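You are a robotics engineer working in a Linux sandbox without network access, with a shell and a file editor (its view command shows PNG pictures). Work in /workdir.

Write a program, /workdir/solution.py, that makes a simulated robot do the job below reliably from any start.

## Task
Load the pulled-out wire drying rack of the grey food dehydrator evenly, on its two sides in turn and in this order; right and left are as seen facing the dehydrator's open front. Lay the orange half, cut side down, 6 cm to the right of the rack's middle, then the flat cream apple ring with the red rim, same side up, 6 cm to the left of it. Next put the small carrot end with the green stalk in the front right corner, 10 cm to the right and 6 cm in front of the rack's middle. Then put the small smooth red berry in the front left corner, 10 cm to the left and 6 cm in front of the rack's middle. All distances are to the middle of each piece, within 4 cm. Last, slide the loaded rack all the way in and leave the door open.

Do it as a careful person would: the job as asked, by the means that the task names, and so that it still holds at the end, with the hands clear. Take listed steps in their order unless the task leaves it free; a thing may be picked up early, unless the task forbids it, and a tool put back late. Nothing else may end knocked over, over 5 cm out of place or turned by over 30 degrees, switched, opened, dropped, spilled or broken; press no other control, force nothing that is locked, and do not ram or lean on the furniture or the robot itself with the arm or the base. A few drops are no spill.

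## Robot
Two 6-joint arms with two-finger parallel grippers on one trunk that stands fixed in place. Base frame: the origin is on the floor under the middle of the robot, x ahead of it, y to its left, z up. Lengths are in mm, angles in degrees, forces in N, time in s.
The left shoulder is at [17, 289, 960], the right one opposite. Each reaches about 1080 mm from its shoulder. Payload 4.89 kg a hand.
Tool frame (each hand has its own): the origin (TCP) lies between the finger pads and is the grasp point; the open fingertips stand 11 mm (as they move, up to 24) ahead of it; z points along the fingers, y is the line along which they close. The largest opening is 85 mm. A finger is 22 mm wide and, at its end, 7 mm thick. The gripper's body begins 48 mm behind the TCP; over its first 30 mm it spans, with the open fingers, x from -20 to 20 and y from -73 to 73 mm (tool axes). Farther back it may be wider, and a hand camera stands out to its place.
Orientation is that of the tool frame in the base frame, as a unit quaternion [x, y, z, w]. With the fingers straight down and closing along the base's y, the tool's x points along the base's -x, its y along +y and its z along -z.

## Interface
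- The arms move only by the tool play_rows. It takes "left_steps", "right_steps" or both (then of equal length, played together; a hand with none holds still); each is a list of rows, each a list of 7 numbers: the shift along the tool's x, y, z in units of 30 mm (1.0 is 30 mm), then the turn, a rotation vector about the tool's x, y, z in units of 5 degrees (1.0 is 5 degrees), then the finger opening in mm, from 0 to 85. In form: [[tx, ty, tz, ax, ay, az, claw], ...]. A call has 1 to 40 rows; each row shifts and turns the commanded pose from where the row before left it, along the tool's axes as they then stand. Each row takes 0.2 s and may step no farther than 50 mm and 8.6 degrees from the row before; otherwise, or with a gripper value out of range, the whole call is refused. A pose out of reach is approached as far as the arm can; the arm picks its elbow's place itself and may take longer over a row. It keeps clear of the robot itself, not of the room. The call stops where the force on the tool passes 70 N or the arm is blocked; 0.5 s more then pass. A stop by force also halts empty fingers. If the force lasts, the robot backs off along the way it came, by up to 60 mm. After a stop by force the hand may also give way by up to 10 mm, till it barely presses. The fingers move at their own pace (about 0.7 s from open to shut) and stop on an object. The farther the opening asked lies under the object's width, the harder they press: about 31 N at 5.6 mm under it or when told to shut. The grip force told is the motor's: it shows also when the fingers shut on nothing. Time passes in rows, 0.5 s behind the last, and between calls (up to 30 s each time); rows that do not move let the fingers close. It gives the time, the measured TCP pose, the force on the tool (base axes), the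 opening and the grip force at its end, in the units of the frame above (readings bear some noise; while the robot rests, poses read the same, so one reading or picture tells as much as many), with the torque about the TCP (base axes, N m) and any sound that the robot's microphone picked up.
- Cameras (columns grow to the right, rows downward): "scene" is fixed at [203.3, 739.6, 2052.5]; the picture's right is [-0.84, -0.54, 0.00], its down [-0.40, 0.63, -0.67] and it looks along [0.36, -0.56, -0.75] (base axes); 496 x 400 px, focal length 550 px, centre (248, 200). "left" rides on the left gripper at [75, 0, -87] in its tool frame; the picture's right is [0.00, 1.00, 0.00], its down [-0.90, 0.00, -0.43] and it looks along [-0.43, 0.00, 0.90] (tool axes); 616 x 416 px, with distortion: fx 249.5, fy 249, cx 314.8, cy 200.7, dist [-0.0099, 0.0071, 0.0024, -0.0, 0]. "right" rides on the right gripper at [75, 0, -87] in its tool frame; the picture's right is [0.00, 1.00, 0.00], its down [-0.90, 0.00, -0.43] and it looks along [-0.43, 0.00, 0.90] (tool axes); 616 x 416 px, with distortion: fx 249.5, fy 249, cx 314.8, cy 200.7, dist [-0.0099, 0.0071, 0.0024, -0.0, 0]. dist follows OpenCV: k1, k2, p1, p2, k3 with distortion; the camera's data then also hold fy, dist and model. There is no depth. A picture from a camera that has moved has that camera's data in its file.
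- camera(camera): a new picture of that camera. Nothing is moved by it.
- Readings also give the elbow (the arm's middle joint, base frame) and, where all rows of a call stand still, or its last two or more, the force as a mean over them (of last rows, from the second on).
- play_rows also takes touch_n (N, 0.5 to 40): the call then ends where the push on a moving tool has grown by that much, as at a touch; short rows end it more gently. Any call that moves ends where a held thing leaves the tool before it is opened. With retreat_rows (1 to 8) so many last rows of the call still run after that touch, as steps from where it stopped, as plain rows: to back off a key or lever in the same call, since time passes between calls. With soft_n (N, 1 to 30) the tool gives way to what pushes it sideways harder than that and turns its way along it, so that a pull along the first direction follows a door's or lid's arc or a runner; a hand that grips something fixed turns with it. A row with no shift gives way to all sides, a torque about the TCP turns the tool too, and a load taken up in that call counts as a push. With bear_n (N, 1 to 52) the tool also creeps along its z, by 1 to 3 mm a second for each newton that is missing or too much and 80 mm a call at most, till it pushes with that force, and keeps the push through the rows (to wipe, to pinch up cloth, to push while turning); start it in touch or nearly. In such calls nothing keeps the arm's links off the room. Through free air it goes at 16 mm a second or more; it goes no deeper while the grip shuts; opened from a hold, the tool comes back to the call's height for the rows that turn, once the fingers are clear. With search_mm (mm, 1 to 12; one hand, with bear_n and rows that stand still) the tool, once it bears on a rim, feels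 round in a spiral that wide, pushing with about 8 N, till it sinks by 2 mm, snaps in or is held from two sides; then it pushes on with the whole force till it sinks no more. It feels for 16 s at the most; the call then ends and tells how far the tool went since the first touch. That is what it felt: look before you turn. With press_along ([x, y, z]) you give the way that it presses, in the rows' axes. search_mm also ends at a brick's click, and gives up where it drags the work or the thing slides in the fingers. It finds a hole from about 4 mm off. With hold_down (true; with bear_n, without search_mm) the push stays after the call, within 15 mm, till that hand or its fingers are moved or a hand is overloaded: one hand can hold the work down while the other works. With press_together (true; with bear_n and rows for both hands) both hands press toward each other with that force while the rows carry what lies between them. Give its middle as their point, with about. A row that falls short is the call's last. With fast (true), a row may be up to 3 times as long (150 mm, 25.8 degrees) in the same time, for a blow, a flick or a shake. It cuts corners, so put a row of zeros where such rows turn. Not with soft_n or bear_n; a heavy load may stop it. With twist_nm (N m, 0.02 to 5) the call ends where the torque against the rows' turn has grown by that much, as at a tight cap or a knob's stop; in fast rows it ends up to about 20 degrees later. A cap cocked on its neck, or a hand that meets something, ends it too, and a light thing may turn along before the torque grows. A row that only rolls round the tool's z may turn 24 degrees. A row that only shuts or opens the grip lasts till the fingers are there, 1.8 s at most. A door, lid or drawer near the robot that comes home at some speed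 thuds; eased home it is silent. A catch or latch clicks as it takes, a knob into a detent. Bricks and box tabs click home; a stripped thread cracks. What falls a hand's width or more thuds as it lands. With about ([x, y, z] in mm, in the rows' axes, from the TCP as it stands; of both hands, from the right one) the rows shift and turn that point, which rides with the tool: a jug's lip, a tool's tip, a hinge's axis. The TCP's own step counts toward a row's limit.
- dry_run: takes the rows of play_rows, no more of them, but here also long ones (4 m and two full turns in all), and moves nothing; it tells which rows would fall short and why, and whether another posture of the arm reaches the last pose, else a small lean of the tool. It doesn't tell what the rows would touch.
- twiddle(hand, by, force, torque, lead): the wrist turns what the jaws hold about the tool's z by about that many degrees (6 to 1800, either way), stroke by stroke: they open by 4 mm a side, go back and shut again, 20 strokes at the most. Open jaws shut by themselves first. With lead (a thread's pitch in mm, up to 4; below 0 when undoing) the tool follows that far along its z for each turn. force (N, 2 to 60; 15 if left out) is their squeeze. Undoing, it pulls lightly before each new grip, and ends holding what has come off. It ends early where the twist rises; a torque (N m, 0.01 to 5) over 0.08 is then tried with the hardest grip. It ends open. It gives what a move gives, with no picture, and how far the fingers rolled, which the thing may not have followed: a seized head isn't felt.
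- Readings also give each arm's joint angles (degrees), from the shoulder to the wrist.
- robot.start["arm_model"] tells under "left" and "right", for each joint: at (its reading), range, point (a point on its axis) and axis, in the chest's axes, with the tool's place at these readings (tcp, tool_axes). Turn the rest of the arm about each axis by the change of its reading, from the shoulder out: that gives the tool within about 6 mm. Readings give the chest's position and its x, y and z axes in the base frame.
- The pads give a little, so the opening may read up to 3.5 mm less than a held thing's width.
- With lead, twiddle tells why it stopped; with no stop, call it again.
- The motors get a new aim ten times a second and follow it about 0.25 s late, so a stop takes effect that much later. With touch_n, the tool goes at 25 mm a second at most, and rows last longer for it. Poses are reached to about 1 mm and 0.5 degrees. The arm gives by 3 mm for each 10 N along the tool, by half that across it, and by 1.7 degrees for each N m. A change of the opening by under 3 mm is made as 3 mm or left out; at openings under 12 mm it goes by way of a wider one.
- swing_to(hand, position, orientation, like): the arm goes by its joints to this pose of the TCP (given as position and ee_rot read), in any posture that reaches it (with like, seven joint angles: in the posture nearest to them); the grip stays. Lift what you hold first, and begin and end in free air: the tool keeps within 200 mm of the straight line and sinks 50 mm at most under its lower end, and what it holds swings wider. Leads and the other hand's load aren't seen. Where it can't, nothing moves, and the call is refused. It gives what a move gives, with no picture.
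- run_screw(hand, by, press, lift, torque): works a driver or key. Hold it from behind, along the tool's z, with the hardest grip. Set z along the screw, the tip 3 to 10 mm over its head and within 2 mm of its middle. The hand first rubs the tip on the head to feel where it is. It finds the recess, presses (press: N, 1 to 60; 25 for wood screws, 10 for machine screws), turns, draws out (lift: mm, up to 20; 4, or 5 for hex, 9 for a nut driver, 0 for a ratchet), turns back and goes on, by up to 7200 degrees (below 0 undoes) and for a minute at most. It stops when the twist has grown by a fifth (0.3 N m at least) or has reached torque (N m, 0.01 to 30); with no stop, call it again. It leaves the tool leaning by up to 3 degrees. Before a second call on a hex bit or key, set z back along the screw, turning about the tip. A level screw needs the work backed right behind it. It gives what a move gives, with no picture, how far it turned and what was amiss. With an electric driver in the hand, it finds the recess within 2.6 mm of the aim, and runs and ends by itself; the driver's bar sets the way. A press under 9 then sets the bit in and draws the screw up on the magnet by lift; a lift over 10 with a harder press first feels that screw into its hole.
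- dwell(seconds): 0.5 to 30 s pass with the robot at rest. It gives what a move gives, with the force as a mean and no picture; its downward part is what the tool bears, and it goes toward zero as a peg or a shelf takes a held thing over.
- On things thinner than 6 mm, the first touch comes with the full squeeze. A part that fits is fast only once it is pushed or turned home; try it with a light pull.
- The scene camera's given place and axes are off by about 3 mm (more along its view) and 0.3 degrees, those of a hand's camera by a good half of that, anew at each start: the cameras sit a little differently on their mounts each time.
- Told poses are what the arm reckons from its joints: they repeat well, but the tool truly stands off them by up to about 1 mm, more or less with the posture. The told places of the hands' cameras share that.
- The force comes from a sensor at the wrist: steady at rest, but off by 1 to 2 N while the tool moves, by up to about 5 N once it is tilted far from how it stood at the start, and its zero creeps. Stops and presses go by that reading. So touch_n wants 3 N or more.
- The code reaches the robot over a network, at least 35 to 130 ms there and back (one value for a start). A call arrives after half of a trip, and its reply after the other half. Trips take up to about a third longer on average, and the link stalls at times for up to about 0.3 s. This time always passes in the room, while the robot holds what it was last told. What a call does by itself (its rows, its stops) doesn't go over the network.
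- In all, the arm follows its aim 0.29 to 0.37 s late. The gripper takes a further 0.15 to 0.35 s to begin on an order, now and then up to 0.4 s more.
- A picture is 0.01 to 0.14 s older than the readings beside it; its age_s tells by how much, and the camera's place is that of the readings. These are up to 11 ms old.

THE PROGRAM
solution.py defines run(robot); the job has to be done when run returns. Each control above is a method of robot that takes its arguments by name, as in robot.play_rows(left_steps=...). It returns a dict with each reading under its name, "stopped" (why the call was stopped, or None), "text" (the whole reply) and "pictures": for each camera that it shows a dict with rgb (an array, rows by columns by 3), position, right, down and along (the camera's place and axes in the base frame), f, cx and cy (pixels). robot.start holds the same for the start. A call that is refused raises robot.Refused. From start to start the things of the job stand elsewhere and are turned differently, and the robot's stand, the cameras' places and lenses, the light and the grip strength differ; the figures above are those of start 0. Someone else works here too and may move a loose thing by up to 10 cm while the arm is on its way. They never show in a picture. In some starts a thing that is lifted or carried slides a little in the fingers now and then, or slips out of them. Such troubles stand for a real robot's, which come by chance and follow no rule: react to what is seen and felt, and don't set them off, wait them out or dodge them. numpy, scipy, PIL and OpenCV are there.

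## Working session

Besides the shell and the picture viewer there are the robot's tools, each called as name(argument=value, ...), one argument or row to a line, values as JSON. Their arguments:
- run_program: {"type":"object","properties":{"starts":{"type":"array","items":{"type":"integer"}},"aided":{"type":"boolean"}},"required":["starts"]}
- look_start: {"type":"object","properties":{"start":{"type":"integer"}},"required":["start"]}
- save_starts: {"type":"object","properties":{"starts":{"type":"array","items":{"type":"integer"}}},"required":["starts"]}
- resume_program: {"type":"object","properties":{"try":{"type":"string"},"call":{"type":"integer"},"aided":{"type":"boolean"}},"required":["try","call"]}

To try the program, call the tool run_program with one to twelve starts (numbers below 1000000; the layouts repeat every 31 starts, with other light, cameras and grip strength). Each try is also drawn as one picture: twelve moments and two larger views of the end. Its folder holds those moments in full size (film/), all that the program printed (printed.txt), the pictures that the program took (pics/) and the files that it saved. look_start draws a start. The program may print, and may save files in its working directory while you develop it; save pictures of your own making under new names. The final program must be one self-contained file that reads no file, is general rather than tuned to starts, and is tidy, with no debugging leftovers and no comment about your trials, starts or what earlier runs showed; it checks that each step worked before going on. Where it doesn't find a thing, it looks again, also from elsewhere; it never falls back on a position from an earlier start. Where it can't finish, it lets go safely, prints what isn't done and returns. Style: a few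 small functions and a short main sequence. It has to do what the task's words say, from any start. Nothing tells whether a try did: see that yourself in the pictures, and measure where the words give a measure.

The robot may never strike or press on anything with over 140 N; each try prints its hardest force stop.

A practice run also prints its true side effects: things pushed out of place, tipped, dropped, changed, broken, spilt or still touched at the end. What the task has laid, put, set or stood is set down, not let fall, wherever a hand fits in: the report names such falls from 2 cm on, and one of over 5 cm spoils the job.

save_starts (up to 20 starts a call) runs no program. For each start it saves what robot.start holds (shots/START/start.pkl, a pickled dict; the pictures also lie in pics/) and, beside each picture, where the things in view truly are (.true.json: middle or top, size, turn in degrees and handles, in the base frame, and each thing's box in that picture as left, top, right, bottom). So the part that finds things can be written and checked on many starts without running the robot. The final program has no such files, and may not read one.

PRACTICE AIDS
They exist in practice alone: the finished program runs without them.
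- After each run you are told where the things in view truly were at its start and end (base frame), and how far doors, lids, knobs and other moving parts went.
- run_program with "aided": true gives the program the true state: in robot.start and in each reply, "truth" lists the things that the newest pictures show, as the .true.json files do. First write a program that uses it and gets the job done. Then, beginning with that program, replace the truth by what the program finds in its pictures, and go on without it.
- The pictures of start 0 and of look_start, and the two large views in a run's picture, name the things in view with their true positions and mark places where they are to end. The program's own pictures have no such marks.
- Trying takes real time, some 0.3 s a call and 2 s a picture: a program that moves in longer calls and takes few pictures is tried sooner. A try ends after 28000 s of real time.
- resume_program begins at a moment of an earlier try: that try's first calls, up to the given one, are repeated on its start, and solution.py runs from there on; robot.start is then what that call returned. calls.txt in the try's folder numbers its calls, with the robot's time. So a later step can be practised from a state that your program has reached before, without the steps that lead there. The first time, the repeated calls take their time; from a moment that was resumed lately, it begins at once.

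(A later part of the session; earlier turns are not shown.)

```bash
cd /workdir/dev && cat t_all.py | head -30; cat data.py | head -30; grep -h "not where" -B3 ../runs/05[046]_*/log.txt | grep seen | head -8
```

```text
exec(open('/workdir/dev/lib.py').read())
from common import load as ld
import time
N=dict(zip(PIECES,['orange half','apple ring','carrot end','frozen strawberry']))
for i in map(int,sys.argv[1:]):
    T={}
    for j in [i,i+31,*range(100+(i-100)%31,160,31)]:
        try: d,t=ld(j); T={**t,**T}
        except Exception: pass
    d,_=ld(i)
    class R:
        start=d; Refused=KeyError
        def dry_run(**k): return {}
    c=Cell(R); r=T['dehydrator middle rack']; c.site=np.array([*r['top'][:2],r['yaw']+90]); plan_parks(c)
    c.places={p:np.r_[c.from_base(T[n]['centre'] if 'centre' in T[n] else T[n]['middle'])[:2],COUNTER] for p,n in N.items() if n in T}
    poses=dict(c.parks); c.pose=lambda s:poses[s]; op=[85]; c.opening=lambda s:op[0]; out=[]
    for p in list(c.places):
        try:
            c.load=[]; op[0]=p.opening
            side,pose=plan_grip(c,p); c.busy=side; poses[other(side)]=c.parks[other(side)]
            r0=plan_route(c,side,poses[side],backed_off(pose,HOVER)); g0=c.clearance(side,between(r0,8)).min()
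            poses[side]=pose; foot=c.places.pop(p); op[0]=2*radius(p)
            rim = foot + 12 * UP + (radius(p) - 12) * yaw_matrix(range(0, 360, 60))[:, :, 0]
            c.load = [(*m, 12) for m in (rim - pose[:3]) @ tool_axes(pose)]
            put_=plan_put(c,p,np.r_[p.goal,RACK]); goal=backed_off(put_,20)
            r=plan_route(c,side,shifted(pose,25*UP),c.unwound(side,goal)); P=between(r,8); g=c.clearance(side,P)
            out.append(f"{p.name[:2]} {side[0]} y{pose[3]:.0f}>{put_[3]:.0f} t{pose[5]:.0f} g{g0:.0f},{g.min():.0f} n{len(between(np.repeat(r,2,axis=0),40))} z{P[:,2].max():.0f}")
            poses[side]=backed_off(put_,HOVER)
        except Trouble as e: out.append(f'{p.name[:2]} FAIL {e}')
        c.places[p]=np.r_[p.goal,RACK]
import numpy as np,sys,time,os,glob,pickle
from common import load as ld
NAMES=['orange half','apple ring','carrot end','frozen strawberry']
_s={}
def site(i):
    if i%31 not in _s:
        r=ld(i%31)[1]['dehydrator middle rack']; _s[i%31]=np.array([*r['top'][:2],r['yaw']+90])
    return _s[i%31]
def pics(pattern='*'):
    for f in sorted(glob.glob(f'/workdir/runs/{pattern}/p[0-9]*.pkl')):
        q=pickle.load(open(f,'rb'))
        if not isinstance(q,dict) or 'truth' not in q or not q['truth'] or q.get('cam','scene')=='scene': continue
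        q['file']=f[14:-4]; q['start']=int(f.split('start')[1].split('/')[0]); q['true_site']=site(q['start']); yield q
          seen orange half[ 245.9 -253.6  914. ]
          seen orange half[ 130.5 -310.7  914. ]
          seen
          seen carrot end[ -39.2 -255.9  914. ]
          seen orange half[ 158.1 -288.9  914. ]
          seen orange half[ 130.2 -305.8  914. ]
          seen orange half[ 176.1 -301.1  914. ]
```

```bash
cd /workdir && ls -la solution.py && wc -l solution.py && python3 -c "import ast;ast.parse(open('solution.py').read());print('parses')" && grep -nE "open\(|imread|np\.load|pickle|truth|imwrite|\.save\(" solution.py; grep -nE "^(import|from) " solution.py; md5sum solution.py; find . -name 'solution*.py' -newer solution.py -not -path './dev/*' | head -30 | xargs -r md5sum; ls; tail -60 solution.py
```

```text
-rw-r--r-- 1 agent agent 47133 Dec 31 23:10 solution.py
928 solution.py
parses
7:from collections import namedtuple
8:from contextlib import suppress
9:from functools import partial
10:from itertools import combinations, count, product
12:import cv2
13:import numpy as np
14:from scipy.ndimage import map_coordinates
15:from scipy.spatial.transform import Rotation
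c77231d39c4da34fb061fc71b6f92601  solution.py
c77231d39c4da34fb061fc71b6f92601  ./runs/060_start414/solution.py
c77231d39c4da34fb061fc71b6f92601  ./runs/060_start419/solution.py
c77231d39c4da34fb061fc71b6f92601  ./runs/059_start405/solution.py
c77231d39c4da34fb061fc71b6f92601  ./runs/059_start404/solution.py
c77231d39c4da34fb061fc71b6f92601  ./runs/059_start407/solution.py
c77231d39c4da34fb061fc71b6f92601  ./runs/059_start409/solution.py
c77231d39c4da34fb061fc71b6f92601  ./runs/060_start410/solution.py
c77231d39c4da34fb061fc71b6f92601  ./runs/060_start417/solution.py
c77231d39c4da34fb061fc71b6f92601  ./runs/059_start401/solution.py
c77231d39c4da34fb061fc71b6f92601  ./runs/059_start400/solution.py
c77231d39c4da34fb061fc71b6f92601  ./runs/060_start411/solution.py
c77231d39c4da34fb061fc71b6f92601  ./runs/060_start413/solution.py
c77231d39c4da34fb061fc71b6f92601  ./runs/059_start408/solution.py
c77231d39c4da34fb061fc71b6f92601  ./runs/060_start415/solution.py
c77231d39c4da34fb061fc71b6f92601  ./runs/059_start402/solution.py
c77231d39c4da34fb061fc71b6f92601  ./runs/060_start412/solution.py
c77231d39c4da34fb061fc71b6f92601  ./runs/059_start403/solution.py
c77231d39c4da34fb061fc71b6f92601  ./runs/059_start406/solution.py
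c77231d39c4da34fb061fc71b6f92601  ./runs/060_start418/solution.py
c77231d39c4da34fb061fc71b6f92601  ./runs/060_start416/solution.py
dev
pics
runs
shots
solution.py
start0
tmp
        if too_deep(cell, piece):
            return drag(cell, piece)
        take(cell, piece)
    return turn_over(cell, piece) if piece == cell.overturned else put(cell, piece, np.r_[piece.goal, RACK])


def load(cell, piece, laid=False):
    """Lay a piece in its place on the rack, starting over whenever a step goes wrong or the piece falls."""
    for attempt in count(1):
        if not cell.load:
            search(cell, piece)
        if laid and in_place(cell, piece):
            return
        if attempt > ATTEMPTS:
            raise Trouble(f"the {piece.name} is not in its place")
        try:
            advance(cell, piece)
            laid = True
        except (Trouble, cell.robot.Refused) as trouble:
            print(f"Trying the {piece.name} again: {trouble}")
            withdraw(cell, piece)
            laid = False
        if cell.load and attempt % 3 == 0:          # this grip leads nowhere
            let_go(cell, piece)


def check_rack(cell):
    """Look at the loaded rack afresh, and put right what has left its place."""
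    cell.places.clear()
    look(cell, aim_camera(cell, np.array([-30.0, 0.0, RACK]), 330, 0))
    for piece in PIECES:
        load(cell, piece, laid=True)


def slide_in(cell):
    """Push the rack home by its handle with shut fingers, and draw the hand back."""
    side, pose = plan_push(cell)
    use_arm(cell, side)
    cell.set_grip(side, 0)
    travel(cell, side, shifted(pose, -50 * INWARD))
    move(cell, [shifted(pose, -20 * INWARD)], 10, touch_n=5)
    cell.play(side, [shifted(pose, (RACK_TRAVEL - 25) * INWARD)], 3, touch_n=40)
    stopped = cell.play(side, [shifted(pose, (RACK_TRAVEL + 20) * INWARD)], 1, touch_n=12)
    travelled = cell.pose(side)[0] - pose[0]
    move(cell, [shifted(pose, 40 * INWARD), shifted(pose, -50 * INWARD + 50 * UP)], 20)
    if not stopped or travelled < RACK_TRAVEL - 24:
        raise Trouble("the rack is not all the way in")


def run(robot):
    cell = Cell(robot)
    steps = {"find the dehydrator": find_dehydrator, "find the food": find_food,
             **{f"lay the {piece.name}": partial(load, piece=piece) for piece in PIECES},
             "check the loaded rack": check_rack, "slide the rack in": slide_in}
    for done, step in enumerate(steps.values()):
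        try:
            step(cell)
        except (Trouble, robot.Refused) as trouble:
            print(f"Stopped: {trouble}. Not done: {', '.join(list(steps)[done:])}.")
            return
```

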